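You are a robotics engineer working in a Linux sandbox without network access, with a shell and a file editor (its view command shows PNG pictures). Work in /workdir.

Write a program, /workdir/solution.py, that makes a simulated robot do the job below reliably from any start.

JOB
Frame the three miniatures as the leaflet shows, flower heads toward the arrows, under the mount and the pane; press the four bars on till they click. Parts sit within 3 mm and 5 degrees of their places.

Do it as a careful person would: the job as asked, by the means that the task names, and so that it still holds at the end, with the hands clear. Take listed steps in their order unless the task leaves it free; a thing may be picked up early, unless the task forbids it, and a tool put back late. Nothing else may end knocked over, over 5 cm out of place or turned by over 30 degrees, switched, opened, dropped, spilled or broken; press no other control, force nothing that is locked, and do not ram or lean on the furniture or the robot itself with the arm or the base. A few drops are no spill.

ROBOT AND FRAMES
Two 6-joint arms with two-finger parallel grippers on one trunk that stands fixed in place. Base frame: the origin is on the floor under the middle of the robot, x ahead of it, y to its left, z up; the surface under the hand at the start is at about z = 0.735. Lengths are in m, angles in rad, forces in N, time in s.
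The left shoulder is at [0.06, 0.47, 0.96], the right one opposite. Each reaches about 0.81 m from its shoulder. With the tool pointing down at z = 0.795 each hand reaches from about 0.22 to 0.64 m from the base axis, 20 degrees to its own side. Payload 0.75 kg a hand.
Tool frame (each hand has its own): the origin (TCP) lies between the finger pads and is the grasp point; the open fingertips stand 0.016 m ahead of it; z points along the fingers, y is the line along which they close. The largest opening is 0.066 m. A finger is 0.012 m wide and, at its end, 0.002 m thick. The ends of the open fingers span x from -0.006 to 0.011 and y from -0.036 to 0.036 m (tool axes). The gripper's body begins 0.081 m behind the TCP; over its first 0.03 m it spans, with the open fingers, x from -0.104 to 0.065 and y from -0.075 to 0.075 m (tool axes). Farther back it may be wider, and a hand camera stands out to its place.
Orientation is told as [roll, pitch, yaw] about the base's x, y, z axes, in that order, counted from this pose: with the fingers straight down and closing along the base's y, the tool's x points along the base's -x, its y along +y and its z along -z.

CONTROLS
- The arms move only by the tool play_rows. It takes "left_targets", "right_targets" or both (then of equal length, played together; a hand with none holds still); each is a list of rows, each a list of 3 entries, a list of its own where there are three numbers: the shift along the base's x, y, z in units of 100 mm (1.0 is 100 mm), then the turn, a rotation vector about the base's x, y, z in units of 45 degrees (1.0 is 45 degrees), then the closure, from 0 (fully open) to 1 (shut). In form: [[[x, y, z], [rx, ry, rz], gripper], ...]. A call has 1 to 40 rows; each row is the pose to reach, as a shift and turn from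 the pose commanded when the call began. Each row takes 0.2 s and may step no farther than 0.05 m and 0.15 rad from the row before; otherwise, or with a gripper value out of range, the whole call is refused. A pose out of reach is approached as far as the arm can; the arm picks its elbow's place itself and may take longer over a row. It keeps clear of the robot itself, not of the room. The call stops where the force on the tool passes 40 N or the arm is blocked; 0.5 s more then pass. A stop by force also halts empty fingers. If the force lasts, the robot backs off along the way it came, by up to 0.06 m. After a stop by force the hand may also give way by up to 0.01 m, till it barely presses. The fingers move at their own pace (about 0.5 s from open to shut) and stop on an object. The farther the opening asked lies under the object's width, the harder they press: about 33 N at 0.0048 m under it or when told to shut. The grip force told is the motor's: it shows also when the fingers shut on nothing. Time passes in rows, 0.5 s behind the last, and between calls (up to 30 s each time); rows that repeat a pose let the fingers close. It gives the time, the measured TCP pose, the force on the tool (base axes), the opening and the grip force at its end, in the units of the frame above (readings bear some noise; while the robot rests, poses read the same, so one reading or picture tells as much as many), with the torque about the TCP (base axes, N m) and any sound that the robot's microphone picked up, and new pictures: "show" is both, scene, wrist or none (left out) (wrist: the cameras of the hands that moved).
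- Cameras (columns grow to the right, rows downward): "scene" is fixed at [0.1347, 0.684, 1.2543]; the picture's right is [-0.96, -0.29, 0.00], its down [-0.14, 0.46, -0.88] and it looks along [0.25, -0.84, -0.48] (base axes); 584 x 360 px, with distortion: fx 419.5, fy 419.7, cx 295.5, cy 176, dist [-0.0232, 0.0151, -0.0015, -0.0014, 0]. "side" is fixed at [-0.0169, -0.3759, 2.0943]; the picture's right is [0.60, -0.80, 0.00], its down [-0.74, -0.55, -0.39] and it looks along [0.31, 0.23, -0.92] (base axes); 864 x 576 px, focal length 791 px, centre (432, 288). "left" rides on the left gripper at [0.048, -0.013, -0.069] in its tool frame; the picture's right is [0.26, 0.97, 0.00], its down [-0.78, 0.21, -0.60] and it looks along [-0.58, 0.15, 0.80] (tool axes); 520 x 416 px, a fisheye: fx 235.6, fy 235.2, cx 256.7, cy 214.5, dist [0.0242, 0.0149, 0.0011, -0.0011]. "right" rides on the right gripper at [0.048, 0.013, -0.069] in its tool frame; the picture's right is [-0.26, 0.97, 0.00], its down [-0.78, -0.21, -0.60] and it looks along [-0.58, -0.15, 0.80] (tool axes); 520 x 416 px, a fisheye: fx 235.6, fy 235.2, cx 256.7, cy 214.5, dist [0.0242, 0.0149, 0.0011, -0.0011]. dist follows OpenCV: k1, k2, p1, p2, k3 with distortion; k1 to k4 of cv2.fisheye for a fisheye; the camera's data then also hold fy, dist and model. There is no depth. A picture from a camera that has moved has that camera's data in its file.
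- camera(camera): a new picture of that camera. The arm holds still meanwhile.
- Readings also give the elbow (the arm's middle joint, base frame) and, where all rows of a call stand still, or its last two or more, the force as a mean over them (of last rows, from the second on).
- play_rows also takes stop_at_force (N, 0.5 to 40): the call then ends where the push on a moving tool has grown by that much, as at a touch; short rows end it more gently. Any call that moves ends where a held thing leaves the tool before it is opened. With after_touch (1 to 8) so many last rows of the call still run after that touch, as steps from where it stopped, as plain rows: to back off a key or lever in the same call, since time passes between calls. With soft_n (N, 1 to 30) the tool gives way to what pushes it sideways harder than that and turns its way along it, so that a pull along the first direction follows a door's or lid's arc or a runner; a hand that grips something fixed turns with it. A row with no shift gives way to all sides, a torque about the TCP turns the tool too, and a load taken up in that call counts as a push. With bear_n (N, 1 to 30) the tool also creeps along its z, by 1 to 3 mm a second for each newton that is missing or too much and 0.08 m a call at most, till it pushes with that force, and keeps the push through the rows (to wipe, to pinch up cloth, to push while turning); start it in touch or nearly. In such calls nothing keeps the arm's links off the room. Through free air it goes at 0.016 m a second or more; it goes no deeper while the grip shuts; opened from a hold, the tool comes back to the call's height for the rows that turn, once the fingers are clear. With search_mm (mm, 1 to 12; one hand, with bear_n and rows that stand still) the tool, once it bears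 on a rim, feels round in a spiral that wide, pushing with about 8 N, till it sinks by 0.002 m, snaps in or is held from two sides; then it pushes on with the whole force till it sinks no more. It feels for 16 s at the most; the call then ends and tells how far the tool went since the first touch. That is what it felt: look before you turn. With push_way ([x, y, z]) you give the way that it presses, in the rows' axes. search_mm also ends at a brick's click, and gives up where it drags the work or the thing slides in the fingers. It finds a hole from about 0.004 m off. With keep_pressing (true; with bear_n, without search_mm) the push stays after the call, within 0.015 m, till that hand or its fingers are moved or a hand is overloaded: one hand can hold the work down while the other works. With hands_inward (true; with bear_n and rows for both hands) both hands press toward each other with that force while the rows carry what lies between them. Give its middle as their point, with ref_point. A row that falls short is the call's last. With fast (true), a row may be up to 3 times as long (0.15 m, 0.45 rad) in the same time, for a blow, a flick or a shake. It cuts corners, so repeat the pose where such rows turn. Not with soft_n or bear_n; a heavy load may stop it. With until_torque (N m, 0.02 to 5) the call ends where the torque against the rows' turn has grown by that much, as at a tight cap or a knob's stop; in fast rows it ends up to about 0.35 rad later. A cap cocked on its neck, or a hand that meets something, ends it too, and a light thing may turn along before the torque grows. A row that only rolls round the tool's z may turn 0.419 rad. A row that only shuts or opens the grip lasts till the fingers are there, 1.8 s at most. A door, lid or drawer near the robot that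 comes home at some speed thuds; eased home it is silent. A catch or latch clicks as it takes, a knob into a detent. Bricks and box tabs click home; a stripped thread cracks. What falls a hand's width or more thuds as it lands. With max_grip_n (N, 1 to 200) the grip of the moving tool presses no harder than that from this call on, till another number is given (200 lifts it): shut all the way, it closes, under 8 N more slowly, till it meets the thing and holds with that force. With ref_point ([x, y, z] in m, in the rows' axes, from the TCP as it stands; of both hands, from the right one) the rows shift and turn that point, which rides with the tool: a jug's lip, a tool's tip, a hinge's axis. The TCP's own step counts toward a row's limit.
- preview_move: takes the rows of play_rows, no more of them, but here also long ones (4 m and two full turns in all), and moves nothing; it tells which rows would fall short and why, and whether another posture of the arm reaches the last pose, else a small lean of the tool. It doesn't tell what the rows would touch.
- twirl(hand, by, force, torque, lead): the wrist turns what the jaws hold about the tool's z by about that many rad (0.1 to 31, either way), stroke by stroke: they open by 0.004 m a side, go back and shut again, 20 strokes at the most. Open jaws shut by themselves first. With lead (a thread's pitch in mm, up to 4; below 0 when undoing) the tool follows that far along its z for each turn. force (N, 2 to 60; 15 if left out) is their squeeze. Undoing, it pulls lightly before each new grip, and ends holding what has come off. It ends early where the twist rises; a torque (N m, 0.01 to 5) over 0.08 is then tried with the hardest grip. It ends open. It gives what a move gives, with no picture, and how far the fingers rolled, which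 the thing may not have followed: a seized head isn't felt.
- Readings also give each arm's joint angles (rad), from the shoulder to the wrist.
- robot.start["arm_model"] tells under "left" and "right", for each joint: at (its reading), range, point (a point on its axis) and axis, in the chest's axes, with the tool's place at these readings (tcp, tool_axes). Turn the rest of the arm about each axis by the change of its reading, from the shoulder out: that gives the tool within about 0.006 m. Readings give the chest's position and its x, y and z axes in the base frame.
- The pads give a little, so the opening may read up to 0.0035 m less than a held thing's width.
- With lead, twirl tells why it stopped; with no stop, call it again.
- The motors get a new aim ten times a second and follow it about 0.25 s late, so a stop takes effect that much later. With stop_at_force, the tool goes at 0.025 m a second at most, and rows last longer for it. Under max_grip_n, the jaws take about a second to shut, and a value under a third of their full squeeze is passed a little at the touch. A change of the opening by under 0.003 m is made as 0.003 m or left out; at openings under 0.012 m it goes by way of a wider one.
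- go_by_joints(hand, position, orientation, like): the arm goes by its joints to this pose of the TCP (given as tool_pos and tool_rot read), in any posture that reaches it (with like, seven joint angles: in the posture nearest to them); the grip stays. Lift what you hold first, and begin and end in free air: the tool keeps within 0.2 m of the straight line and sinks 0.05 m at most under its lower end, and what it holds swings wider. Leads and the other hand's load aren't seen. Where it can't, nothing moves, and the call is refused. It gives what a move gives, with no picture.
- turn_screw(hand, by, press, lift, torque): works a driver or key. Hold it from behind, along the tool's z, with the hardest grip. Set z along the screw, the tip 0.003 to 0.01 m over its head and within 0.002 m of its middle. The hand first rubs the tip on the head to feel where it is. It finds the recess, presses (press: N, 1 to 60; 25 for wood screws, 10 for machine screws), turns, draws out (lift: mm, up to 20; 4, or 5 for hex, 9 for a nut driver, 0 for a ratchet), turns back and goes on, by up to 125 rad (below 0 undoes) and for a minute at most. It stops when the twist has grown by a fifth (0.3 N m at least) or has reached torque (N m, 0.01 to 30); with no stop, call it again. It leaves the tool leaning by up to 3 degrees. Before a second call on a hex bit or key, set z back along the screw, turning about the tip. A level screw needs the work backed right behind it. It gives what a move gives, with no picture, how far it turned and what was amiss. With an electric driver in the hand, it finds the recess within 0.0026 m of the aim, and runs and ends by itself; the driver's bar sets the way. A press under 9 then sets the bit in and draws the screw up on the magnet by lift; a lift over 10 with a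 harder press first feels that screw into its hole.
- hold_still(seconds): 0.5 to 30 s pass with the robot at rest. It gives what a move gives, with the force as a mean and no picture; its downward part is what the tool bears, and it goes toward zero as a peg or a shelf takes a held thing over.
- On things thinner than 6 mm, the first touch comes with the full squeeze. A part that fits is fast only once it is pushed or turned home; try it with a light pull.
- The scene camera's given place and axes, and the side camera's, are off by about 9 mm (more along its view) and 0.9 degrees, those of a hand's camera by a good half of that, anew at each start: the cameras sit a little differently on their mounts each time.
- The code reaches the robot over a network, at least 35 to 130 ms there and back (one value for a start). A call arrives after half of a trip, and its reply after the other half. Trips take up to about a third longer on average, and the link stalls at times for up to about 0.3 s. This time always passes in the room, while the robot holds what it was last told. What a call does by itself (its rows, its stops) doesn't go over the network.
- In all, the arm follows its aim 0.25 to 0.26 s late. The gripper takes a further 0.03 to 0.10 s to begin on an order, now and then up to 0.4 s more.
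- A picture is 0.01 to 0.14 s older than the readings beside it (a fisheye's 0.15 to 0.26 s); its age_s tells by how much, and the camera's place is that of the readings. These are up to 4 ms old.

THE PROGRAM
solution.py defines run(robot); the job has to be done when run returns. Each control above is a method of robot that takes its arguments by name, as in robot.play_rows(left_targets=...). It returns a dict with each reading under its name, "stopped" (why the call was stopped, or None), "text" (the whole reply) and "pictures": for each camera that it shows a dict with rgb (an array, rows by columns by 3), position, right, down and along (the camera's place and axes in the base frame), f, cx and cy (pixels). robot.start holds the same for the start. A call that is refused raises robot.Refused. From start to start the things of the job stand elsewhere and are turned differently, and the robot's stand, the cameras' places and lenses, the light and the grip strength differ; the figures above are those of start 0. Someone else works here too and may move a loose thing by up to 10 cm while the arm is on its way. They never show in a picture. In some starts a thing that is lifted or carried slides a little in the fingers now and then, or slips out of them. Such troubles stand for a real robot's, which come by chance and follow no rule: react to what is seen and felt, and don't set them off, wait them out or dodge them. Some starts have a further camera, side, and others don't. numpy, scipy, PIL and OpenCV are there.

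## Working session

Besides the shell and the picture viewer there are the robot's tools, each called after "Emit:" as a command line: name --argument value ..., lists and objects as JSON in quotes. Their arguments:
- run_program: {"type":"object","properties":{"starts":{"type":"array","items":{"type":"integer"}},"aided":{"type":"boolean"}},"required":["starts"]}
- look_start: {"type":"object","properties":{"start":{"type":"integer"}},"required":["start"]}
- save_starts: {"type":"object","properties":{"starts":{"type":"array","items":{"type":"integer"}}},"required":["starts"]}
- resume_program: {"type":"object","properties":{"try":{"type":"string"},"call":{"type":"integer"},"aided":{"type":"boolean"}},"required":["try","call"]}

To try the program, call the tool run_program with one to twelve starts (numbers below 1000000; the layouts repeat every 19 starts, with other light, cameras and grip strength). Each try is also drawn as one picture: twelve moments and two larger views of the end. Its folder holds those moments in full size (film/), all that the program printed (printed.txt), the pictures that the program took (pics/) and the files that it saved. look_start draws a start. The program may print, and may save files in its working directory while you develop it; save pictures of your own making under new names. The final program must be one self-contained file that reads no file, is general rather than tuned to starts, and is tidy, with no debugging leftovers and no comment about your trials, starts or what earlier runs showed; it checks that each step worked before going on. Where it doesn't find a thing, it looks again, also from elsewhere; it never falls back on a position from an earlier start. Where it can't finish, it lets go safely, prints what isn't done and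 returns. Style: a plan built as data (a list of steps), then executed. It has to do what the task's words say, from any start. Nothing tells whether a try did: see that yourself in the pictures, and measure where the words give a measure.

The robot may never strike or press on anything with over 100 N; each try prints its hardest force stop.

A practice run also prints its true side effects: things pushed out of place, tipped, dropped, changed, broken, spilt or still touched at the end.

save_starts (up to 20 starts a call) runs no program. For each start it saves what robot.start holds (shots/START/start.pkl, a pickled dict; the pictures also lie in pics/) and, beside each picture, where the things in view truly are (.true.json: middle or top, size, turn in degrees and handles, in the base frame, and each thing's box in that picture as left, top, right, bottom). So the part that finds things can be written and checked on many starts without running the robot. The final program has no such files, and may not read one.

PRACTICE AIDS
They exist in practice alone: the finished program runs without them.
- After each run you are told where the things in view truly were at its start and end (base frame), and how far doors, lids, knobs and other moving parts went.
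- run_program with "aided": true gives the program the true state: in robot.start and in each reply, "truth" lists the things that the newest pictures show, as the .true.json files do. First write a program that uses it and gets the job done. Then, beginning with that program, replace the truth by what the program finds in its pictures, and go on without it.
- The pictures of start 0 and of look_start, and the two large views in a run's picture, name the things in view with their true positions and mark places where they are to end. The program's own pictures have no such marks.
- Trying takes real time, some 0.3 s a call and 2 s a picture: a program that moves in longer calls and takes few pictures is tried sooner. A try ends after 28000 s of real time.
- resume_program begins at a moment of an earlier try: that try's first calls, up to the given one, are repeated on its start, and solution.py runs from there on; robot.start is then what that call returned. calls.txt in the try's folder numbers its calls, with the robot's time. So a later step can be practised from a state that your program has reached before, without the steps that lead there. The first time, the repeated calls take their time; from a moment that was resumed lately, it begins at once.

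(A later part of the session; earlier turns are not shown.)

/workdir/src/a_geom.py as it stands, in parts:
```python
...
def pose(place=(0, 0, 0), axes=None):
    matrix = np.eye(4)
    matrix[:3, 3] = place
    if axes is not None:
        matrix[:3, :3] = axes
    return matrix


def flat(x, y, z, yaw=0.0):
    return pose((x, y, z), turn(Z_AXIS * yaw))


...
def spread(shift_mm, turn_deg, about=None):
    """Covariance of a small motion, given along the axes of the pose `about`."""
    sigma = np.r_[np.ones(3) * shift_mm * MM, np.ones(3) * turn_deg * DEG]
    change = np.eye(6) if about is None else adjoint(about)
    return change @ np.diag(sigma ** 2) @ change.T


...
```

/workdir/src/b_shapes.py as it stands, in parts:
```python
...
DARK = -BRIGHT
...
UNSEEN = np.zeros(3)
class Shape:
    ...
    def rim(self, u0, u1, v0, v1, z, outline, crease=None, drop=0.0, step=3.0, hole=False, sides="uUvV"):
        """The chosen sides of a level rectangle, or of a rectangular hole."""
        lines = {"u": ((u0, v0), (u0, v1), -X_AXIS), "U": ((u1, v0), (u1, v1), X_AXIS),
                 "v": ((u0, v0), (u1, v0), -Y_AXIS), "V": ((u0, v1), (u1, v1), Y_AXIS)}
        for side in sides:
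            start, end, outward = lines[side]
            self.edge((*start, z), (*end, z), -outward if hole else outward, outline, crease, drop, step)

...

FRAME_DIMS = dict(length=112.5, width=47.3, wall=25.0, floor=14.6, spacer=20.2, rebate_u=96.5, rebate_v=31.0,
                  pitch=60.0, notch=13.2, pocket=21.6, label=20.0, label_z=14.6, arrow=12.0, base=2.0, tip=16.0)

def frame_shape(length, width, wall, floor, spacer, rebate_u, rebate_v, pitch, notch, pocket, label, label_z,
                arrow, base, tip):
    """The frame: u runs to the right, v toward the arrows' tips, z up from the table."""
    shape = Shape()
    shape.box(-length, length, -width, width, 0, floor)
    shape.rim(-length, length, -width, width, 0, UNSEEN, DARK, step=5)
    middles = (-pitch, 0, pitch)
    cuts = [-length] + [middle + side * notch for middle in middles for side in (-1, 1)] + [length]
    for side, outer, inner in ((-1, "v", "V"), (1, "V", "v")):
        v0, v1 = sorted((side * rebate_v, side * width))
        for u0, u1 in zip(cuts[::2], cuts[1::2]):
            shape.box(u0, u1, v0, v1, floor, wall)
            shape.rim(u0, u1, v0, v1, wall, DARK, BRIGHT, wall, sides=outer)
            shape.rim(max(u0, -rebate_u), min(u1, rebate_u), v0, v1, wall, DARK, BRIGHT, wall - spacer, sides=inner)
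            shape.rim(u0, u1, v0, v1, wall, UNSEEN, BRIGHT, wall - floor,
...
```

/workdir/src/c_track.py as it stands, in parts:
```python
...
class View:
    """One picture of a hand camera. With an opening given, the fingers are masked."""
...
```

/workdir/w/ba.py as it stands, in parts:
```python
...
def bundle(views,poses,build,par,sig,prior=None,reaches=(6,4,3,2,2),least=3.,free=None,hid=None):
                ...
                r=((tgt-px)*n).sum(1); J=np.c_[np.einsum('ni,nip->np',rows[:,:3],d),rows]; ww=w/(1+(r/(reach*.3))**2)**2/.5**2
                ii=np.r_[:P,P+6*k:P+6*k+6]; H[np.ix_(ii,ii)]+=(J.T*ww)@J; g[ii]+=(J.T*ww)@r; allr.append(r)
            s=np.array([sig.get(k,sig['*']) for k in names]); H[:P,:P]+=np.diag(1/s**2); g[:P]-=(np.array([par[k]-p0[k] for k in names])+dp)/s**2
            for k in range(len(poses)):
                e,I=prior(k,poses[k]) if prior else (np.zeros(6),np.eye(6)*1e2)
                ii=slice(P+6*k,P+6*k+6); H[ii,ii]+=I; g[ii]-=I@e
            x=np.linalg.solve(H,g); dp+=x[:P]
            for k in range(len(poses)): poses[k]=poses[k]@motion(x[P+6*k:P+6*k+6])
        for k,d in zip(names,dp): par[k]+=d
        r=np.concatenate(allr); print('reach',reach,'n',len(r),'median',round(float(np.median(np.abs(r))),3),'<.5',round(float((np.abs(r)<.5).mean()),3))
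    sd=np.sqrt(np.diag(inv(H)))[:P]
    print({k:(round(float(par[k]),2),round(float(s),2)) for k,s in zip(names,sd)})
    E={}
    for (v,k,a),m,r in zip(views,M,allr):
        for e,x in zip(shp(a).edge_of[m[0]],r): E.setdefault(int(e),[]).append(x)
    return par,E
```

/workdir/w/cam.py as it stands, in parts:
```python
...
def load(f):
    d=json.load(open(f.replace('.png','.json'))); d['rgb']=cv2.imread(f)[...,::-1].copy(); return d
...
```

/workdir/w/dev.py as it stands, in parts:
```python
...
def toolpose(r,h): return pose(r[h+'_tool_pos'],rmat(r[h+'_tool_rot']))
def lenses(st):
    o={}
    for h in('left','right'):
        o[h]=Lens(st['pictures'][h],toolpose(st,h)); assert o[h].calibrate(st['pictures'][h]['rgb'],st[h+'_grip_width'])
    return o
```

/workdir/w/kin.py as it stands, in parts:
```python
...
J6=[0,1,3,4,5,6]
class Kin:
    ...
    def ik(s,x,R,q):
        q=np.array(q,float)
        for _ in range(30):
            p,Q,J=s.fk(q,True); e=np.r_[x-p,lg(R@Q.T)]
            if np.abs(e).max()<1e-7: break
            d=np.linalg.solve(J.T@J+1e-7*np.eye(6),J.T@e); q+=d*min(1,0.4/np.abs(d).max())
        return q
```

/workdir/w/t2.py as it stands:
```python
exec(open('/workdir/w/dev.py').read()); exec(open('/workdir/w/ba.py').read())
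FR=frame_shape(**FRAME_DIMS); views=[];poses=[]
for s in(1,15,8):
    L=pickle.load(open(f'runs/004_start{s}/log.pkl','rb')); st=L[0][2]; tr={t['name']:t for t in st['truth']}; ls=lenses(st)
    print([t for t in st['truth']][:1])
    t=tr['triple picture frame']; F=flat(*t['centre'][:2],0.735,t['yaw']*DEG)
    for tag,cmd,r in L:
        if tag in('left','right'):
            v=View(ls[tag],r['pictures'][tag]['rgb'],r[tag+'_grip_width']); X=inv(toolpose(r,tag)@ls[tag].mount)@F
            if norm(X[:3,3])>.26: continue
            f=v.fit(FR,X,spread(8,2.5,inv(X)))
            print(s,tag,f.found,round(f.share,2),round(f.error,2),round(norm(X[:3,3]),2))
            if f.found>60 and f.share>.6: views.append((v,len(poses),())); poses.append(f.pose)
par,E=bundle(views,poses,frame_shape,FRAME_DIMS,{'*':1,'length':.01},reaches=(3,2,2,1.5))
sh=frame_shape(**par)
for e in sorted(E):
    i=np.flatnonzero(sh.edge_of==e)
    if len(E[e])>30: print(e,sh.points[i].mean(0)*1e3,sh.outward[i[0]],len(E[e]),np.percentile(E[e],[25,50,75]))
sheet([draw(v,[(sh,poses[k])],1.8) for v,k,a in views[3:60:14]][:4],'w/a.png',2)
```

View /workdir/w/a.png

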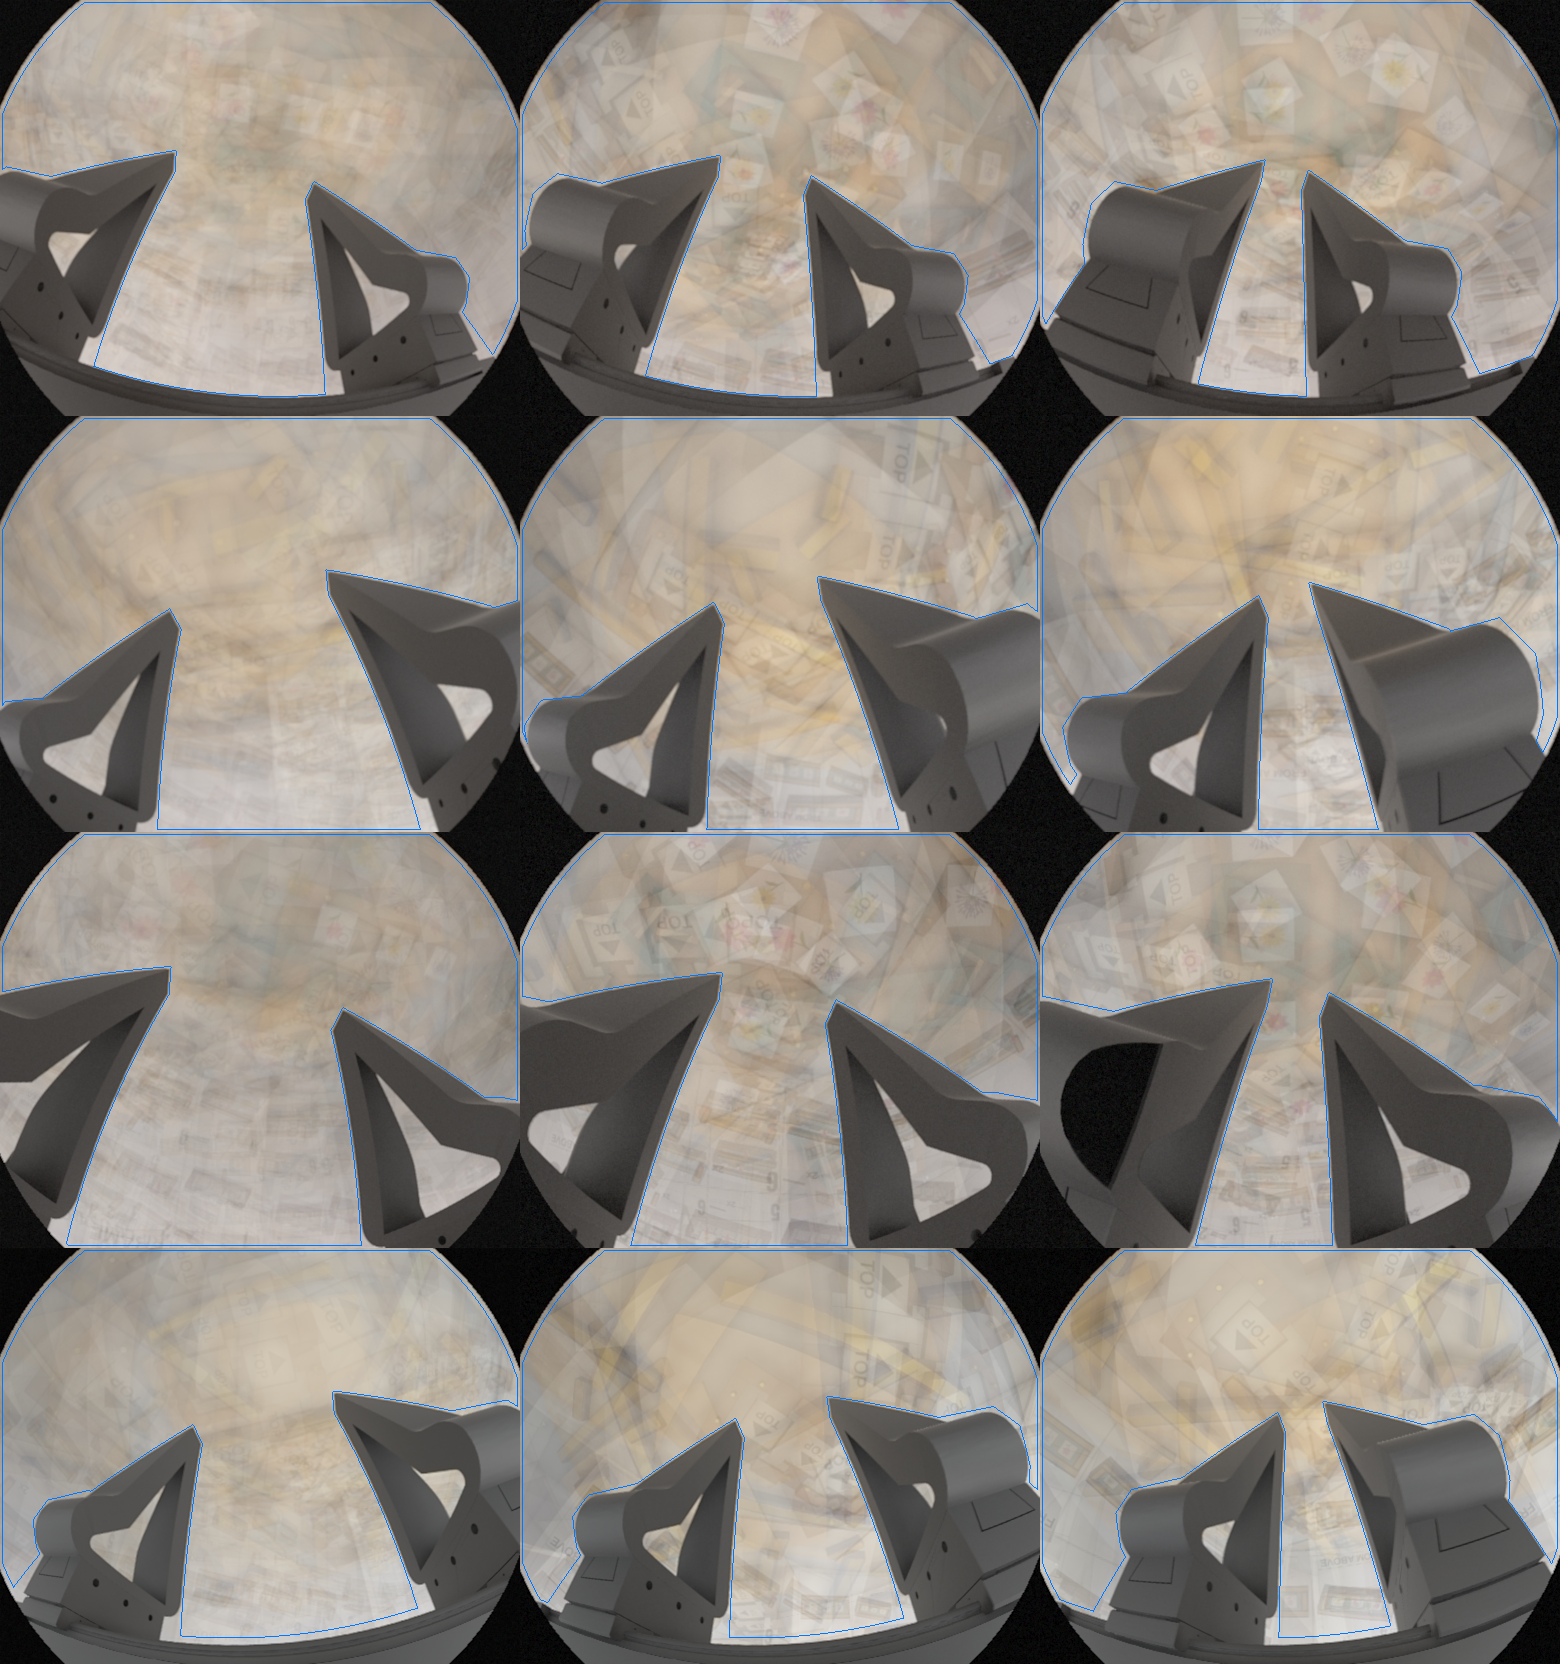

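```bash
cd /workdir; sed -i 's/par\[k\]+=d$/par[k]+=float(d)/' w/ba.py; sed -i '/print(s,tag,f.found/d' w/t2.py; python3 w/t2.py | tail -110
```

```text
[{'name': 'triple picture frame', 'centre': [0.404, -0.03, 0.751], 'size': [0.225, 0.095, 0.031], 'yaw': -85.0, 'tilt': 0, 'foot_top_z': [0.735, 0.766]}]
[{'name': 'triple picture frame', 'centre': [0.405, 0.017, 0.751], 'size': [0.225, 0.095, 0.031], 'yaw': -76.0, 'tilt': 0, 'foot_top_z': [0.735, 0.766]}]
[{'name': 'triple picture frame', 'centre': [0.395, 0.066, 0.751], 'size': [0.225, 0.095, 0.031], 'yaw': -88.0, 'tilt': 0, 'foot_top_z': [0.735, 0.766]}]
reach 3 n 33082 median 0.13 <.5 0.913
reach 2 n 33230 median 0.119 <.5 0.918
reach 2 n 33159 median 0.119 <.5 0.917
reach 1.5 n 32950 median 0.114 <.5 0.92
{'length': (112.5, 0.01), 'width': (47.3, 0.01), 'wall': (24.57, 0.05), 'floor': (13.32, 0.05), 'spacer': (18.96, 0.06), 'rebate_u': (96.14, 0.02), 'rebate_v': (31.05, 0.01), 'pitch': (60.09, 0.01), 'notch': (13.05, 0.01), 'pocket': (21.83, 0.02), 'label': (20.14, 0.01), 'label_z': (13.8, 0.05), 'arrow': (11.97, 0.04), 'base': (1.9, 0.02), 'tip': (15.67, 0.04)}
0 [-112.5   -0.     0. ] [-1. -0. -0.] 116 [-1.01 -0.5  -0.21]
2 [  0.  -47.3   0. ] [-0. -1. -0.] 1817 [-0.2   0.03  0.41]
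4 [-92.82 -47.3   24.57] [-0. -1. -0.] 624 [-0.19 -0.06  0.04]
5 [-84.64 -31.05  24.57] [0. 1. 0.] 311 [-0.14 -0.01  0.1 ]
6 [-73.14 -39.18  24.57] [1. 0. 0.] 150 [-0.14 -0.    0.1 ]
7 [-30.05 -47.3   24.57] [-0. -1. -0.] 584 [-0.17  0.02  0.11]
8 [-30.05 -31.05  24.57] [0. 1. 0.] 558 [-0.16 -0.03  0.09]
9 [-47.04 -39.18  24.57] [-1. -0. -0.] 96 [-0.06  0.09  0.27]
10 [-13.05 -39.18  24.57] [1. 0. 0.] 76 [-0.14 -0.01  0.1 ]
11 [ 30.05 -47.3   24.57] [-0. -1. -0.] 547 [-0.17 -0.03  0.06]
12 [ 30.05 -31.05  24.57] [0. 1. 0.] 571 [-0.12 -0.    0.11]
13 [ 13.05 -39.18  24.57] [-1. -0. -0.] 156 [-0.15 -0.03  0.09]
14 [ 47.04 -39.18  24.57] [1. 0. 0.] 40 [0.08 0.14 0.22]
15 [ 92.82 -47.3   24.57] [-0. -1. -0.] 531 [-0.17 -0.02  0.13]
16 [ 84.64 -31.05  24.57] [0. 1. 0.] 299 [-0.11  0.03  0.14]
17 [ 73.14 -39.18  24.57] [-1. -0. -0.] 184 [-0.2  -0.09  0.05]
18 [-60.09 -47.3   13.32] [-0. -1. -0.] 417 [-0.05  0.3   0.72]
19 [-73.14 -26.44  18.96] [1. 0. 0.] 85 [-0.09 -0.    0.1 ]
21 [-47.04 -26.44  18.96] [-1. -0. -0.] 100 [-0.16 -0.03  0.06]
23 [  0.   -47.3   13.32] [-0. -1. -0.] 384 [-0.16  0.3   0.6 ]
24 [-13.05 -26.44  18.96] [1. 0. 0.] 110 [-0.08  0.    0.13]
26 [ 13.05 -26.44  18.96] [-1. -0. -0.] 90 [-0.06  0.01  0.11]
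28 [ 60.09 -47.3   13.32] [-0. -1. -0.] 329 [0.06 0.38 0.63]
29 [ 47.04 -26.44  18.96] [1. 0. 0.] 99 [-0.14 -0.04  0.08]
31 [ 73.14 -26.44  18.96] [-1. -0. -0.] 98 [-0.11 -0.03  0.09]
33 [-92.82  47.3   24.57] [0. 1. 0.] 592 [-0.08 -0.02  0.05]
34 [-84.64  31.05  24.57] [-0. -1. -0.] 304 [-0.11 -0.    0.09]
35 [-73.14  39.18  24.57] [1. 0. 0.] 131 [-0.05  0.07  0.32]
36 [-30.05  47.3   24.57] [0. 1. 0.] 447 [-0.15 -0.07 -0.  ]
37 [-30.05  31.05  24.57] [-0. -1. -0.] 425 [-0.06  0.02  0.1 ]
38 [-47.04  39.18  24.57] [-1. -0. -0.] 51 [0.04 0.38 0.63]
39 [-13.05  39.18  24.57] [1. 0. 0.] 63 [0.01 0.13 0.63]
40 [30.05 47.3  24.57] [0. 1. 0.] 449 [-0.14 -0.07 -0.  ]
41 [30.05 31.05 24.57] [-0. -1. -0.] 457 [-0.04  0.03  0.12]
42 [13.05 39.18 24.57] [-1. -0. -0.] 98 [0.01 0.16 0.41]
44 [92.82 47.3  24.57] [0. 1. 0.] 492 [-0.07 -0.01  0.05]
45 [84.64 31.05 24.57] [-0. -1. -0.] 362 [-0.07  0.01  0.12]
46 [73.14 39.18 24.57] [-1. -0. -0.] 165 [-0.13 -0.02  0.19]
47 [-60.09  47.3   13.32] [0. 1. 0.] 365 [0.01 0.09 0.17]
48 [-73.14  26.44  18.96] [1. 0. 0.] 76 [-0.08  0.01  0.09]
49 [-77.53  21.83  18.96] [-0. -1. -0.] 88 [-0.09 -0.01  0.08]
50 [-47.04  26.44  18.96] [-1. -0. -0.] 80 [-0.22 -0.13 -0.02]
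51 [-42.65  21.83  18.96] [-0. -1. -0.] 90 [-0.12 -0.05  0.04]
52 [ 0.   47.3  13.32] [0. 1. 0.] 327 [-0.04  0.06  0.14]
53 [-13.05  26.44  18.96] [1. 0. 0.] 91 [-0.1  -0.03  0.05]
54 [-17.44  21.83  18.96] [-0. -1. -0.] 89 [-0.13 -0.02  0.06]
55 [13.05 26.44 18.96] [-1. -0. -0.] 71 [-0.18 -0.12 -0.05]
56 [17.44 21.83 18.96] [-0. -1. -0.] 89 [-0.13 -0.02  0.05]
57 [60.09 47.3  13.32] [0. 1. 0.] 349 [-0.    0.08  0.15]
58 [47.04 26.44 18.96] [1. 0. 0.] 102 [-0.28 -0.09 -0.  ]
59 [42.65 21.83 18.96] [-0. -1. -0.] 95 [-0.1  -0.02  0.08]
60 [73.14 26.44 18.96] [-1. -0. -0.] 97 [-0.13 -0.03  0.03]
61 [77.53 21.83 18.96] [-0. -1. -0.] 99 [-0.12 -0.04  0.01]
62 [-112.5     0.     24.57] [-1. -0. -0.] 1451 [-0.1   0.02  0.11]
63 [-96.14   0.    24.57] [1. 0. 0.] 827 [-0.06  0.02  0.12]
64 [112.5    0.    24.57] [1. 0. 0.] 1331 [-0.1  -0.    0.08]
65 [96.14  0.   24.57] [-1. -0. -0.] 846 [-0.15 -0.06  0.03]
66 [-81.92  -0.    18.96] [1. 0. 0.] 388 [-0.06  0.01  0.07]
67 [-38.26  -0.    18.96] [-1. -0. -0.] 212 [-0.12 -0.02  0.12]
68 [-21.83  -0.    18.96] [1. 0. 0.] 260 [-0.06  0.01  0.06]
69 [21.83 -0.   18.96] [-1. -0. -0.] 401 [-0.08 -0.01  0.07]
70 [38.26 -0.   18.96] [1. 0. 0.] 94 [-0.    0.08  0.15]
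71 [81.92 -0.   18.96] [-1. -0. -0.] 587 [-0.08 -0.    0.07]
72 [-80.24   0.    13.8 ] [-1. -0. -0.] 651 [-0.08  0.06  0.16]
73 [-39.95   0.    13.8 ] [1. 0. 0.] 557 [-0.01  0.14  0.34]
74 [-60.09 -20.14  13.8 ] [-0. -1. -0.] 653 [-0.21 -0.1   0.02]
75 [-60.09  20.14  13.8 ] [0. 1. 0.] 646 [-0.16 -0.04  0.05]
76 [-60.09   1.9   13.8 ] [ 0. -1.  0.] 568 [-0.09  0.02  0.12]
77 [-54.11   8.79  13.8 ] [ 0.75  0.66 -0.  ] 467 [-0.2  -0.09  0.03]
78 [-66.08   8.79  13.8 ] [-0.75  0.66  0.  ] 434 [-0.01  0.06  0.13]
79 [-20.14   0.    13.8 ] [-1. -0. -0.] 534 [-0.01  0.11  0.33]
80 [20.14  0.   13.8 ] [1. 0. 0.] 684 [-0.09  0.03  0.19]
81 [  0.   -20.14  13.8 ] [-0. -1. -0.] 666 [-0.22 -0.11  0.  ]
82 [ 0.   20.14 13.8 ] [0. 1. 0.] 658 [-0.15 -0.04  0.05]
83 [ 0.   1.9 13.8] [ 0. -1.  0.] 600 [-0.07  0.01  0.12]
84 [ 5.99  8.79 13.8 ] [ 0.75  0.66 -0.  ] 462 [-0.15 -0.04  0.06]
85 [-5.99  8.79 13.8 ] [-0.75  0.66  0.  ] 476 [-0.03  0.04  0.12]
86 [39.95  0.   13.8 ] [-1. -0. -0.] 316 [0.03 0.18 0.66]
87 [80.24  0.   13.8 ] [1. 0. 0.] 689 [-0.16 -0.02  0.11]
88 [ 60.09 -20.14  13.8 ] [-0. -1. -0.] 631 [-0.23 -0.13 -0.02]
89 [60.09 20.14 13.8 ] [0. 1. 0.] 692 [-0.16 -0.04  0.05]
90 [60.09  1.9  13.8 ] [ 0. -1.  0.] 627 [-0.11  0.    0.11]
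91 [66.08  8.79 13.8 ] [ 0.75  0.66 -0.  ] 477 [-0.1  -0.01  0.08]
92 [54.11  8.79 13.8 ] [-0.75  0.66  0.  ] 484 [-0.03  0.04  0.12]
```

```bash
cd /workdir; python3 - <<'E'
s=open('src/b_shapes.py').read()
a=s.index('FRAME_DIMS'); b=s.index('def frame_shape')
s=s[:a]+'''FRAME_DIMS = dict(length=112.35, width=47.25, wall=24.3, floor=13.1, spacer=18.7, rebate_u=96.0, rebate_v=31.0,
                  pitch=60.0, notch=13.0, pocket=21.8, label=20.1, label_z=13.55, arrow=12.0, base=1.9, tip=15.7)


'''+s[b:]
s=s.replace("    shape.rim(-length, length, -width, width, 0, UNSEEN, DARK, step=5)\n","")
open('src/b_shapes.py','w').write(s)
E
cat > w/k1.py <<'E'
exec(open('/workdir/w/dev.py').read())
FR=frame_shape(**FRAME_DIMS); out={}
for s in(1,15,8):
    L=pickle.load(open(f'runs/004_start{s}/log.pkl','rb')); st=L[0][2]; tr={t['name']:t for t in st['truth']}; ls=lenses(st)
    t=tr['triple picture frame']; F=flat(*t['centre'][:2],0.735,t['yaw']*DEG); prev={h:np.array(st[h+'_joint angles'])[J6] for h in ls}
    for tag,cmd,r in L:
        if tag in('left','right'):
            v=View(ls[tag],r['pictures'][tag]['rgb'],r[tag+'_grip_width']); X=inv(toolpose(r,tag)@ls[tag].mount)@F
            f=v.fit(FR,X,spread(8,2.5,inv(X))); k=Kin(st,tag); q=np.array(r[tag+'_joint angles'])[J6]
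            if f.found>100 and f.share>.8:
                T=F@inv(f.pose)@inv(ls[tag].mount); qt=k.ik(T[:3,3],T[:3,:3],q)
                out.setdefault((s,tag),[]).append(dict(q=q,prev=prev[tag],fit=f,F=F,mount=ls[tag].mount,kin=k,dq=qt-q,read=toolpose(r,tag)))
            prev[tag]=q
for k,v in out.items():
    print(k)
    for d in v: print('  ',d['q'],np.sign(d['q']-d['prev']).astype(int),np.round(d['dq']*1e3).astype(int),d['fit'].found,round(norm(d['fit'].pose[:3,3]),2))
pickle.dump({k:[{**d,'fit':(d['fit'].pose,d['fit'].information)} for d in v] for k,v in out.items()},open('w/kin.pkl','wb'))
E
python3 w/k1.py
```

```text
(1, 'left')
   [0.79 0.15 1.77 0.   1.24 0.79] [-1 -1  1  1 -1 -1] [  3 -24  24  11 -42  19] 221 0.39
   [ 1.02  0.86  1.04 -0.23  1.56 -0.68] [ 1  1 -1 -1  1 -1] [  4 -28  42  14 -58  23] 310 0.23
   [ 1.01  0.69  1.16  0.06  1.26 -0.49] [-1 -1  1  1 -1  1] [  4 -27  41  15 -53  19] 338 0.25
   [ 0.98  0.64  1.41  0.03  1.09 -0.26] [-1 -1  1 -1 -1  1] [  6 -24  36  13 -56  19] 282 0.24
   [ 1.07  0.64  1.45 -0.01  0.88  0.12] [ 1 -1  1 -1 -1  1] [  8 -25  36  14 -58  19] 259 0.23
   [ 0.91  0.64  1.33 -0.04  1.    0.25] [-1  1 -1 -1  1  1] [  8 -25  37   9 -50  27] 298 0.23
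   [ 1.07  0.4   1.78 -0.29  0.73  0.86] [ 1 -1  1 -1 -1  1] [ 12 -22  28   8 -48  28] 204 0.28
   [0.85 0.89 0.85 0.24 1.68 0.71] [-1  1 -1  1  1 -1] [  4 -38  67  11 -73  13] 151 0.25
   [ 1.2   0.63  1.42 -0.43  1.06  1.54] [ 1 -1  1 -1 -1  1] [ 12 -26  39   5 -60  32] 280 0.25
   [ 1.01  0.63  1.33 -0.23  1.17  1.49] [-1  1 -1  1  1 -1] [  9 -27  41   6 -60  28] 418 0.23
   [0.86 0.83 0.96 0.21 1.37 1.49] [-1  1 -1  1  1 -1] [  9 -36  65  11 -76  14] 438 0.22
   [0.91 0.54 1.49 0.25 1.08 1.75] [ 1 -1  1  1 -1  1] [  8 -25  35  14 -57  16] 335 0.25
   [ 1.11  0.79  1.15 -0.28  1.47  2.38] [ 1  1 -1 -1  1  1] [ 13 -19  28   6 -48  31] 288 0.19
   [ 0.9   0.72  1.1  -0.04  1.4   2.38] [-1 -1 -1  1 -1  0] [ 13  -5   1  -1 -24  33] 232 0.22
   [1.06 0.75 1.05 0.04 1.19 2.79] [ 1  1 -1  1 -1  1] [ 15 -25  36  -2 -55  34] 327 0.24
   [ 0.81  0.11  2.14 -0.33  0.76  1.16] [ 0 -1  1  1 -1 -1] [  7 -23  23  13 -43  15] 157 0.35
   [ 0.78  0.29  1.97 -0.04  0.82  0.67] [-1  1 -1  1  1 -1] [  5 -27  26  12 -34  17] 102 0.33
   [ 0.49  0.28  2.05  0.48  0.61 -1.08] [-1  1 -1  1 -1 -1] [  1 -19  26  15 -44   5] 120 0.37
   [ 0.39  0.01  2.27  0.44  0.79 -1.38] [-1 -1  1 -1  1 -1] [ -5 -12  15   8 -31   9] 130 0.46
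   [0.78 0.14 1.78 0.01 1.24 0.77] [ 1 -1 -1 -1  1  1] [  3 -23  24  10 -43  17] 217 0.39
(1, 'right')
   [0.78 0.11 1.79 0.   1.23 0.78] [ 1 -1  1  0 -1  1] [-10   6  -9  11  19 -29] 235 0.35
   [ 0.98  0.78  0.98 -0.07  1.52  2.73] [ 1  1 -1 -1  1  1] [  0  22 -41  -6  37 -15] 338 0.21
   [ 0.99  0.75  1.3  -0.19  1.35  2.53] [ 1 -1  1 -1 -1 -1] [  1  11 -22  -2  26 -15] 205 0.13
   [0.92 0.52 1.62 0.04 1.01 2.11] [-1 -1  1  1 -1 -1] [  0   3  -7   1  12 -16] 304 0.18
   [0.82 0.7  1.1  0.21 1.3  1.71] [-1  1 -1  1  1 -1] [  0   3  -6   0   9 -16] 377 0.22
   [ 0.97  0.72  1.09 -0.01  1.33  1.65] [ 1  1 -1 -1  1 -1] [  2  -2   1  -4   3 -14] 448 0.22
   [ 1.14  0.56  1.61 -0.39  1.02  1.74] [ 1 -1  1 -1 -1  1] [ -3   2  -5   2  11 -21] 320 0.2
   [0.89 0.76 1.14 0.2  1.36 0.97] [-1  1 -1  1  1 -1] [ -2   3  -7   4  12 -17] 302 0.2
   [ 0.89  0.41  1.59 -0.07  1.11  0.79] [ 1 -1  1 -1 -1 -1] [ -6  -1   2   9   3 -25] 349 0.25
   [0.96 0.81 1.1  0.11 1.39 0.54] [ 1  1 -1  1  1 -1] [ -4   3  -8   6  16 -18] 332 0.2
   [0.93 0.73 1.28 0.08 1.44 0.24] [-1 -1  1 -1  1 -1] [ -5   3  -6   7  14 -23] 364 0.21
   [1.   0.85 0.87 0.02 1.59 0.07] [ 1  1 -1 -1  1 -1] [ -5   8 -18   7  24 -19] 402 0.23
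   [ 0.93  0.84  1.08 -0.09  1.63 -0.26] [-1 -1  1 -1  1 -1] [ -4   3  -8   6  16 -21] 256 0.21
   [ 1.01  0.62  1.32  0.08  1.14 -0.49] [ 1 -1  1  1 -1 -1] [ -7   4 -10   7  20 -25] 450 0.22
   [ 0.88  0.61  1.44  0.02  1.14 -0.87] [-1 -1  1 -1  1 -1] [ -6   7 -19   9  34 -26] 353 0.21
   [ 0.56  0.18  1.99 -0.08  1.09 -0.88] [-1 -1 -1  1  1 -1] [  1   5  -5   4  16 -15] 197 0.38
   [ 0.61  0.17  2.26  0.07  0.69 -0.66] [ 1 -1  1  1 -1  1] [ -4   7 -12   9  22 -28] 201 0.35
   [ 0.46  0.04  2.44  0.27  0.49 -0.71] [-1 -1  1  1 -1 -1] [  0  13 -10  13  17 -26] 139 0.38
   [ 0.55  0.06  2.17 -0.02  0.72  0.15] [ 1  1  1 -1 -1  1] [ -3   8  -7  14  14 -28] 217 0.35
   [0.58 0.18 2.08 0.08 0.98 0.67] [ 1 -1  1 -1 -1  1] [  1   2  -7   5  19 -17] 124 0.32
   [0.57 0.17 1.98 0.22 1.18 0.87] [-1 -1 -1  1  1  1] [ -5   4  -6   8  16 -25] 221 0.33
   [ 0.79  0.15  1.79 -0.    1.22  0.79] [-1 -1 -1  1 -1 -1] [ -8   6 -15  10  25 -26] 229 0.34
(15, 'left')
   [0.79 0.12 1.77 0.   1.24 0.78] [ 1  1  1  1 -1  1] [  8 -17  21   9 -38 113] 224 0.35
   [ 0.97  0.7   1.33 -0.25  1.41 -0.69] [ 1  1 -1 -1  1 -1] [  6 -13  28  10 -45 116] 400 0.22
   [ 0.96  0.56  1.4   0.06  1.16 -0.54] [-1 -1  1  1 -1  1] [  7 -15  26  11 -42 112] 384 0.23
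   [ 0.99  0.81  0.92  0.01  1.45 -0.22] [ 1  1 -1 -1  1  1] [ 10 -28  56   4 -64 118] 440 0.22
   [ 0.92  0.52  1.62  0.01  0.99 -0.03] [-1 -1  1  1 -1  1] [ 10 -13  25   7 -46 116] 197 0.22
   [ 1.04  0.52  1.65 -0.09  0.79  0.43] [ 1 -1  1 -1 -1  1] [ 12  -9  24   0 -53 122] 349 0.21
   [ 0.87  0.53  1.52 -0.1   0.93  0.51] [-1  1 -1 -1  1  1] [  9 -15  31   4 -53 118] 328 0.21
   [ 1.04  0.33  1.91 -0.39  0.75  1.18] [ 1 -1  1 -1 -1  1] [ 13  -9  16   2 -36 123] 220 0.24
   [0.76 0.68 1.24 0.27 1.46 0.84] [-1  1 -1  1  1 -1] [  6 -20  45  14 -62  97] 216 0.22
   [ 1.18  0.55  1.56 -0.44  1.09  1.78] [ 1 -1  1 -1 -1  1] [ 13 -11  21   2 -41 126] 381 0.22
   [ 0.96  0.55  1.5  -0.25  1.15  1.73] [-1  1 -1  1  1 -1] [ 14 -12  25  -1 -45 126] 305 0.19
   [0.81 0.64 1.3  0.22 1.17 1.67] [-1  1 -1  1  1 -1] [ 11 -18  36   7 -57 109] 415 0.2
   [0.86 0.4  1.72 0.25 0.96 1.93] [ 1 -1  1  1 -1  1] [ 13 -12  20   3 -45 119] 300 0.22
   [ 1.04  0.7   1.33 -0.23  1.43  2.58] [ 1  1 -1 -1  1  1] [ 12  -5  14   6 -36 122] 187 0.16
   [ 0.84  0.59  1.33 -0.03  1.3   2.6 ] [-1 -1 -1  1 -1  1] [  7   4  -3   8 -19 114] 223 0.21
   [ 0.77 -0.04  2.34 -0.35  0.71  1.15] [ 1 -1  1  1 -1 -1] [ 12 -15  13   7 -28 115] 142 0.35
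   [ 0.57  0.02  2.25  0.05  0.88 -0.67] [ 1 -1 -1 -1  1  1] [  0  -7  10  12 -29  99] 186 0.4
   [ 0.34 -0.01  2.26  0.15  0.88 -1.24] [-1 -1  1  1  1 -1] [ -4 -10   9   7 -24  99] 150 0.44
   [ 0.43  0.13  2.29  0.41  0.7  -1.63] [ 1  1  1  1 -1 -1] [-12 -11   9   7 -16  93] 104 0.38
   [ 0.78  0.12  1.79 -0.    1.23  0.78] [ 1 -1 -1 -1  1  1] [  8 -17  20   9 -36 115] 230 0.35
(15, 'right')
   [0.78 0.11 1.79 0.01 1.24 0.77] [-1 -1  1  1 -1 -1] [-26   5  -6  41  27 -40] 208 0.38
   [0.98 0.58 1.46 0.   1.07 2.72] [ 1  1 -1 -1 -1  1] [-24   4  -8  40  27 -38] 242 0.19
   [0.9  0.76 1.   0.14 1.23 2.34] [-1  1 -1  1  1 -1] [-22  10 -17  38  33 -36] 416 0.22
   [ 1.02  0.9   0.75 -0.02  1.5   2.23] [ 1  1 -1 -1  1 -1] [-20  14 -25  32  37 -34] 360 0.21
   [ 1.16  0.79  1.19 -0.3   1.36  2.18] [ 1 -1  1 -1 -1 -1] [-25   6  -7  36  28 -38] 276 0.18
   [0.93 0.82 1.04 0.23 1.28 1.54] [-1  1 -1  1 -1 -1] [-22   4  -9  38  29 -35] 454 0.2
   [ 0.96  0.55  1.36 -0.09  1.24  1.4 ] [ 1 -1  1 -1 -1 -1] [-24   2  -1  39  21 -42] 379 0.24
   [0.98 0.9  0.94 0.18 1.4  1.09] [ 1  1 -1  1  1 -1] [-23   7 -12  37  32 -37] 319 0.2
   [0.93 0.81 1.14 0.22 1.43 0.74] [-1 -1  1  1  1 -1] [-22   5  -7  39  31 -36] 158 0.21
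   [0.88 0.92 0.84 0.19 1.72 0.47] [-1  1 -1 -1  1 -1] [-22   5 -11  36  30 -34] 278 0.23
   [ 1.09  0.76  1.07 -0.03  1.24  0.43] [ 1 -1  1 -1 -1 -1] [-24   5  -5  39  28 -37] 378 0.23
   [ 0.93  0.73  1.21  0.02  1.23 -0.01] [-1 -1  1  1 -1 -1] [-24   2   0  37  20 -39] 276 0.21
   [ 1.03  0.48  1.49  0.06  1.03 -0.2 ] [ 1 -1  1  1 -1 -1] [-25   1   3  42  22 -43] 272 0.27
   [ 0.98  0.41  1.58  0.14  1.01 -0.56] [-1 -1  1  1 -1 -1] [-28   2  -3  44  30 -46] 291 0.28
   [ 0.96  0.91  0.7  -0.06  1.63 -0.78] [-1  1 -1 -1  1 -1] [-25  -3   8  39  17 -40] 395 0.24
   [ 0.68  0.32  2.04  0.07  0.81 -1.12] [-1 -1  1  1 -1 -1] [-27   6  -6  41  30 -43] 127 0.35
   [ 0.51  0.2   2.21  0.35  0.67 -1.24] [-1 -1  1  1 -1 -1] [-27   8  -9  42  32 -42] 142 0.39
   [ 0.59  0.18  1.95 -0.04  1.11 -0.6 ] [ 1 -1 -1 -1  1  1] [-24  10  -9  42  27 -43] 195 0.41
   [0.61 0.19 1.89 0.28 1.07 1.42] [ 1  1 -1  1  1  1] [-28   7  -8  44  33 -43] 168 0.33
   [0.78 0.13 1.79 0.01 1.24 0.78] [ 1 -1 -1  1  1 -1] [-27   6  -3  41  26 -42] 203 0.37
(8, 'left')
   [ 0.79  0.12  1.78 -0.    1.24  0.78] [ 1  1  1  0 -1  1] [ 23 -11  16 -26 -44  27] 261 0.32
   [ 0.93  0.57  1.59 -0.27  1.28 -0.69] [ 1  1 -1 -1  1 -1] [ 22  -6  20 -25 -50  32] 357 0.21
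   [ 0.92  0.41  1.64  0.06  1.07 -0.6 ] [-1 -1  1  1 -1  1] [ 22 -10  28 -27 -61  28] 402 0.23
   [ 0.95  0.61  1.27  0.01  1.29 -0.26] [ 1  1 -1 -1  1  1] [ 24 -15  35 -28 -64  29] 459 0.22
   [ 0.87  0.4   1.83  0.01  0.91 -0.08] [-1 -1  1  1 -1  1] [ 22  -9  21 -27 -51  30] 227 0.22
   [ 1.    0.39  1.87 -0.09  0.7   0.39] [ 1 -1  1 -1 -1  1] [ 27  -5  23 -35 -60  38] 332 0.21
   [0.82 0.87 0.93 0.17 1.72 0.41] [-1  1 -1  1  1  1] [ 23 -22  52 -29 -72  24] 396 0.19
   [ 0.83  0.44  1.7  -0.17  0.89  0.79] [ 1 -1  1 -1 -1  1] [ 27 -11  31 -41 -63  43] 424 0.19
   [ 1.02  0.25  2.04 -0.44  0.8   1.46] [ 1 -1  1 -1 -1  1] [ 28  -5  19 -39 -53  44] 307 0.23
   [0.69 0.5  1.55 0.32 1.27 0.97] [-1  1 -1  1  1 -1] [ 22 -14  32 -26 -62  22] 324 0.22
   [ 0.91  0.42  1.71 -0.26  1.06  1.71] [ 1 -1  1 -1 -1  1] [ 28  -4  20 -35 -50  40] 329 0.19
   [0.75 0.51 1.53 0.23 1.09 1.59] [-1  1 -1  1  1 -1] [ 25  -8  24 -29 -57  27] 402 0.19
   [0.79 0.28 1.91 0.27 0.9  1.84] [ 1 -1  1  1 -1  1] [ 28  -9  18 -32 -55  34] 291 0.22
   [ 1.    0.56  1.58 -0.24  1.32  2.58] [ 1  1 -1 -1  1  1] [ 27   1  11 -28 -43  33] 207 0.16
   [ 0.78  0.46  1.56 -0.03  1.22  2.53] [-1 -1 -1  1 -1 -1] [ 22   3   6 -27 -38  30] 188 0.2
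   [ 0.59 -0.01  2.23 -0.3   0.72  0.93] [ 1 -1 -1  1 -1 -1] [ 23 -12  20 -33 -46  31] 134 0.31
   [ 0.53 -0.14  2.44 -0.18  0.61  0.53] [-1 -1  1  1 -1 -1] [ 26 -22  19 -39 -37  37] 132 0.36
   [ 0.22  0.15  2.25  0.58  0.62 -1.44] [-1  1 -1  1 -1 -1] [ 12 -10  22 -16 -52   6] 177 0.35
   [ 0.04 -0.1   2.41  0.45  0.87 -1.74] [-1 -1  1 -1  1 -1] [  8 -17  20 -29 -42  19] 139 0.44
   [ 0.79  0.12  1.79 -0.    1.23  0.79] [ 1  1 -1 -1  1  1] [ 22  -9  14 -27 -43  27] 261 0.32
(8, 'right')
   [0.78 0.11 1.79 0.01 1.24 0.78] [-1 -1  1  1 -1 -1] [-5  3  3 12 16 37] 214 0.42
   [1.05 0.7  1.23 0.   1.17 2.79] [ 1  1 -1 -1 -1  1] [-10  11 -11  10  27  32] 215 0.2
   [0.96 0.97 0.61 0.12 1.41 2.44] [-1  1 -1  1  1 -1] [-10  16 -22  10  31  30] 411 0.23
   [1.01 0.92 0.91 0.17 1.22 2.17] [ 1 -1  1  1 -1 -1] [-12  15 -22  10  35  33] 332 0.18
   [ 1.03  0.73  1.04 -0.09  1.43  1.99] [ 1 -1  1 -1  1 -1] [-4  9 -4  4 22 42] 273 0.23
   [1.04 0.98 0.76 0.18 1.37 1.68] [ 1  1 -1  1 -1 -1] [-11  15 -22  10  32  32] 412 0.2
   [0.98 0.83 1.1  0.29 1.3  1.3 ] [-1 -1  1  1 -1 -1] [-11   8  -7  12  23  31] 240 0.21
   [0.9  0.94 0.8  0.32 1.59 1.02] [-1  1 -1  1  1 -1] [-8 -1  6  9 11 30] 204 0.23
   [1.   0.87 0.96 0.01 1.35 0.87] [ 1 -1  1 -1 -1 -1] [-9  5  0 10 17 34] 254 0.21
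   [ 1.09  0.94  0.86 -0.02  1.3   0.7 ] [ 1  1 -1 -1 -1 -1] [-11   6  -1   9  19  30] 306 0.2
   [ 1.09  0.72  1.33 -0.1   0.9   0.47] [-1 -1  1 -1 -1 -1] [-11   5   1   9  17  32] 318 0.21
   [1.01 0.89 0.74 0.02 1.61 0.07] [-1  1 -1  1  1 -1] [ -7 -11  32   6  -7  31] 279 0.26
   [ 0.99  0.9   0.79  0.07  1.28 -0.23] [-1  1  1  1 -1 -1] [-9 -3 17  9  6 29] 347 0.22
   [ 1.06  0.73  1.29  0.19  0.88 -0.51] [ 1 -1  1  1 -1 -1] [-15   4   3  17  18  24] 348 0.21
   [ 0.95  0.78  0.96  0.34  1.15 -0.9 ] [-1  1 -1  1  1 -1] [-14   1  12  20  10  20] 340 0.24
   [ 0.78  0.28  2.06 -0.06  0.9  -0.93] [-1 -1  1 -1 -1 -1] [-14   7  -2  16  22  23] 111 0.4
   [ 0.52  0.14  2.25  0.52  0.65 -1.36] [-1 -1  1  1 -1 -1] [-15   6  -3  22  21  16] 129 0.43
   [ 0.58  0.17  2.08  0.46  0.62 -0.97] [ 1  1 -1 -1 -1  1] [-10   5   2  22  12  22] 157 0.4
   [ 0.75  0.28  2.    0.05  0.76 -0.23] [ 1  1 -1 -1  1  1] [-9  4  0 13 16 32] 109 0.37
   [ 0.89  0.2   2.15 -0.41  0.45  0.82] [ 1  1 -1 -1 -1  1] [-10  10  -1   1  17  44] 203 0.34
   [0.78 0.13 1.79 0.01 1.24 0.78] [-1 -1 -1 -1  1 -1] [-7  5  2 14 17 34] 206 0.41
```

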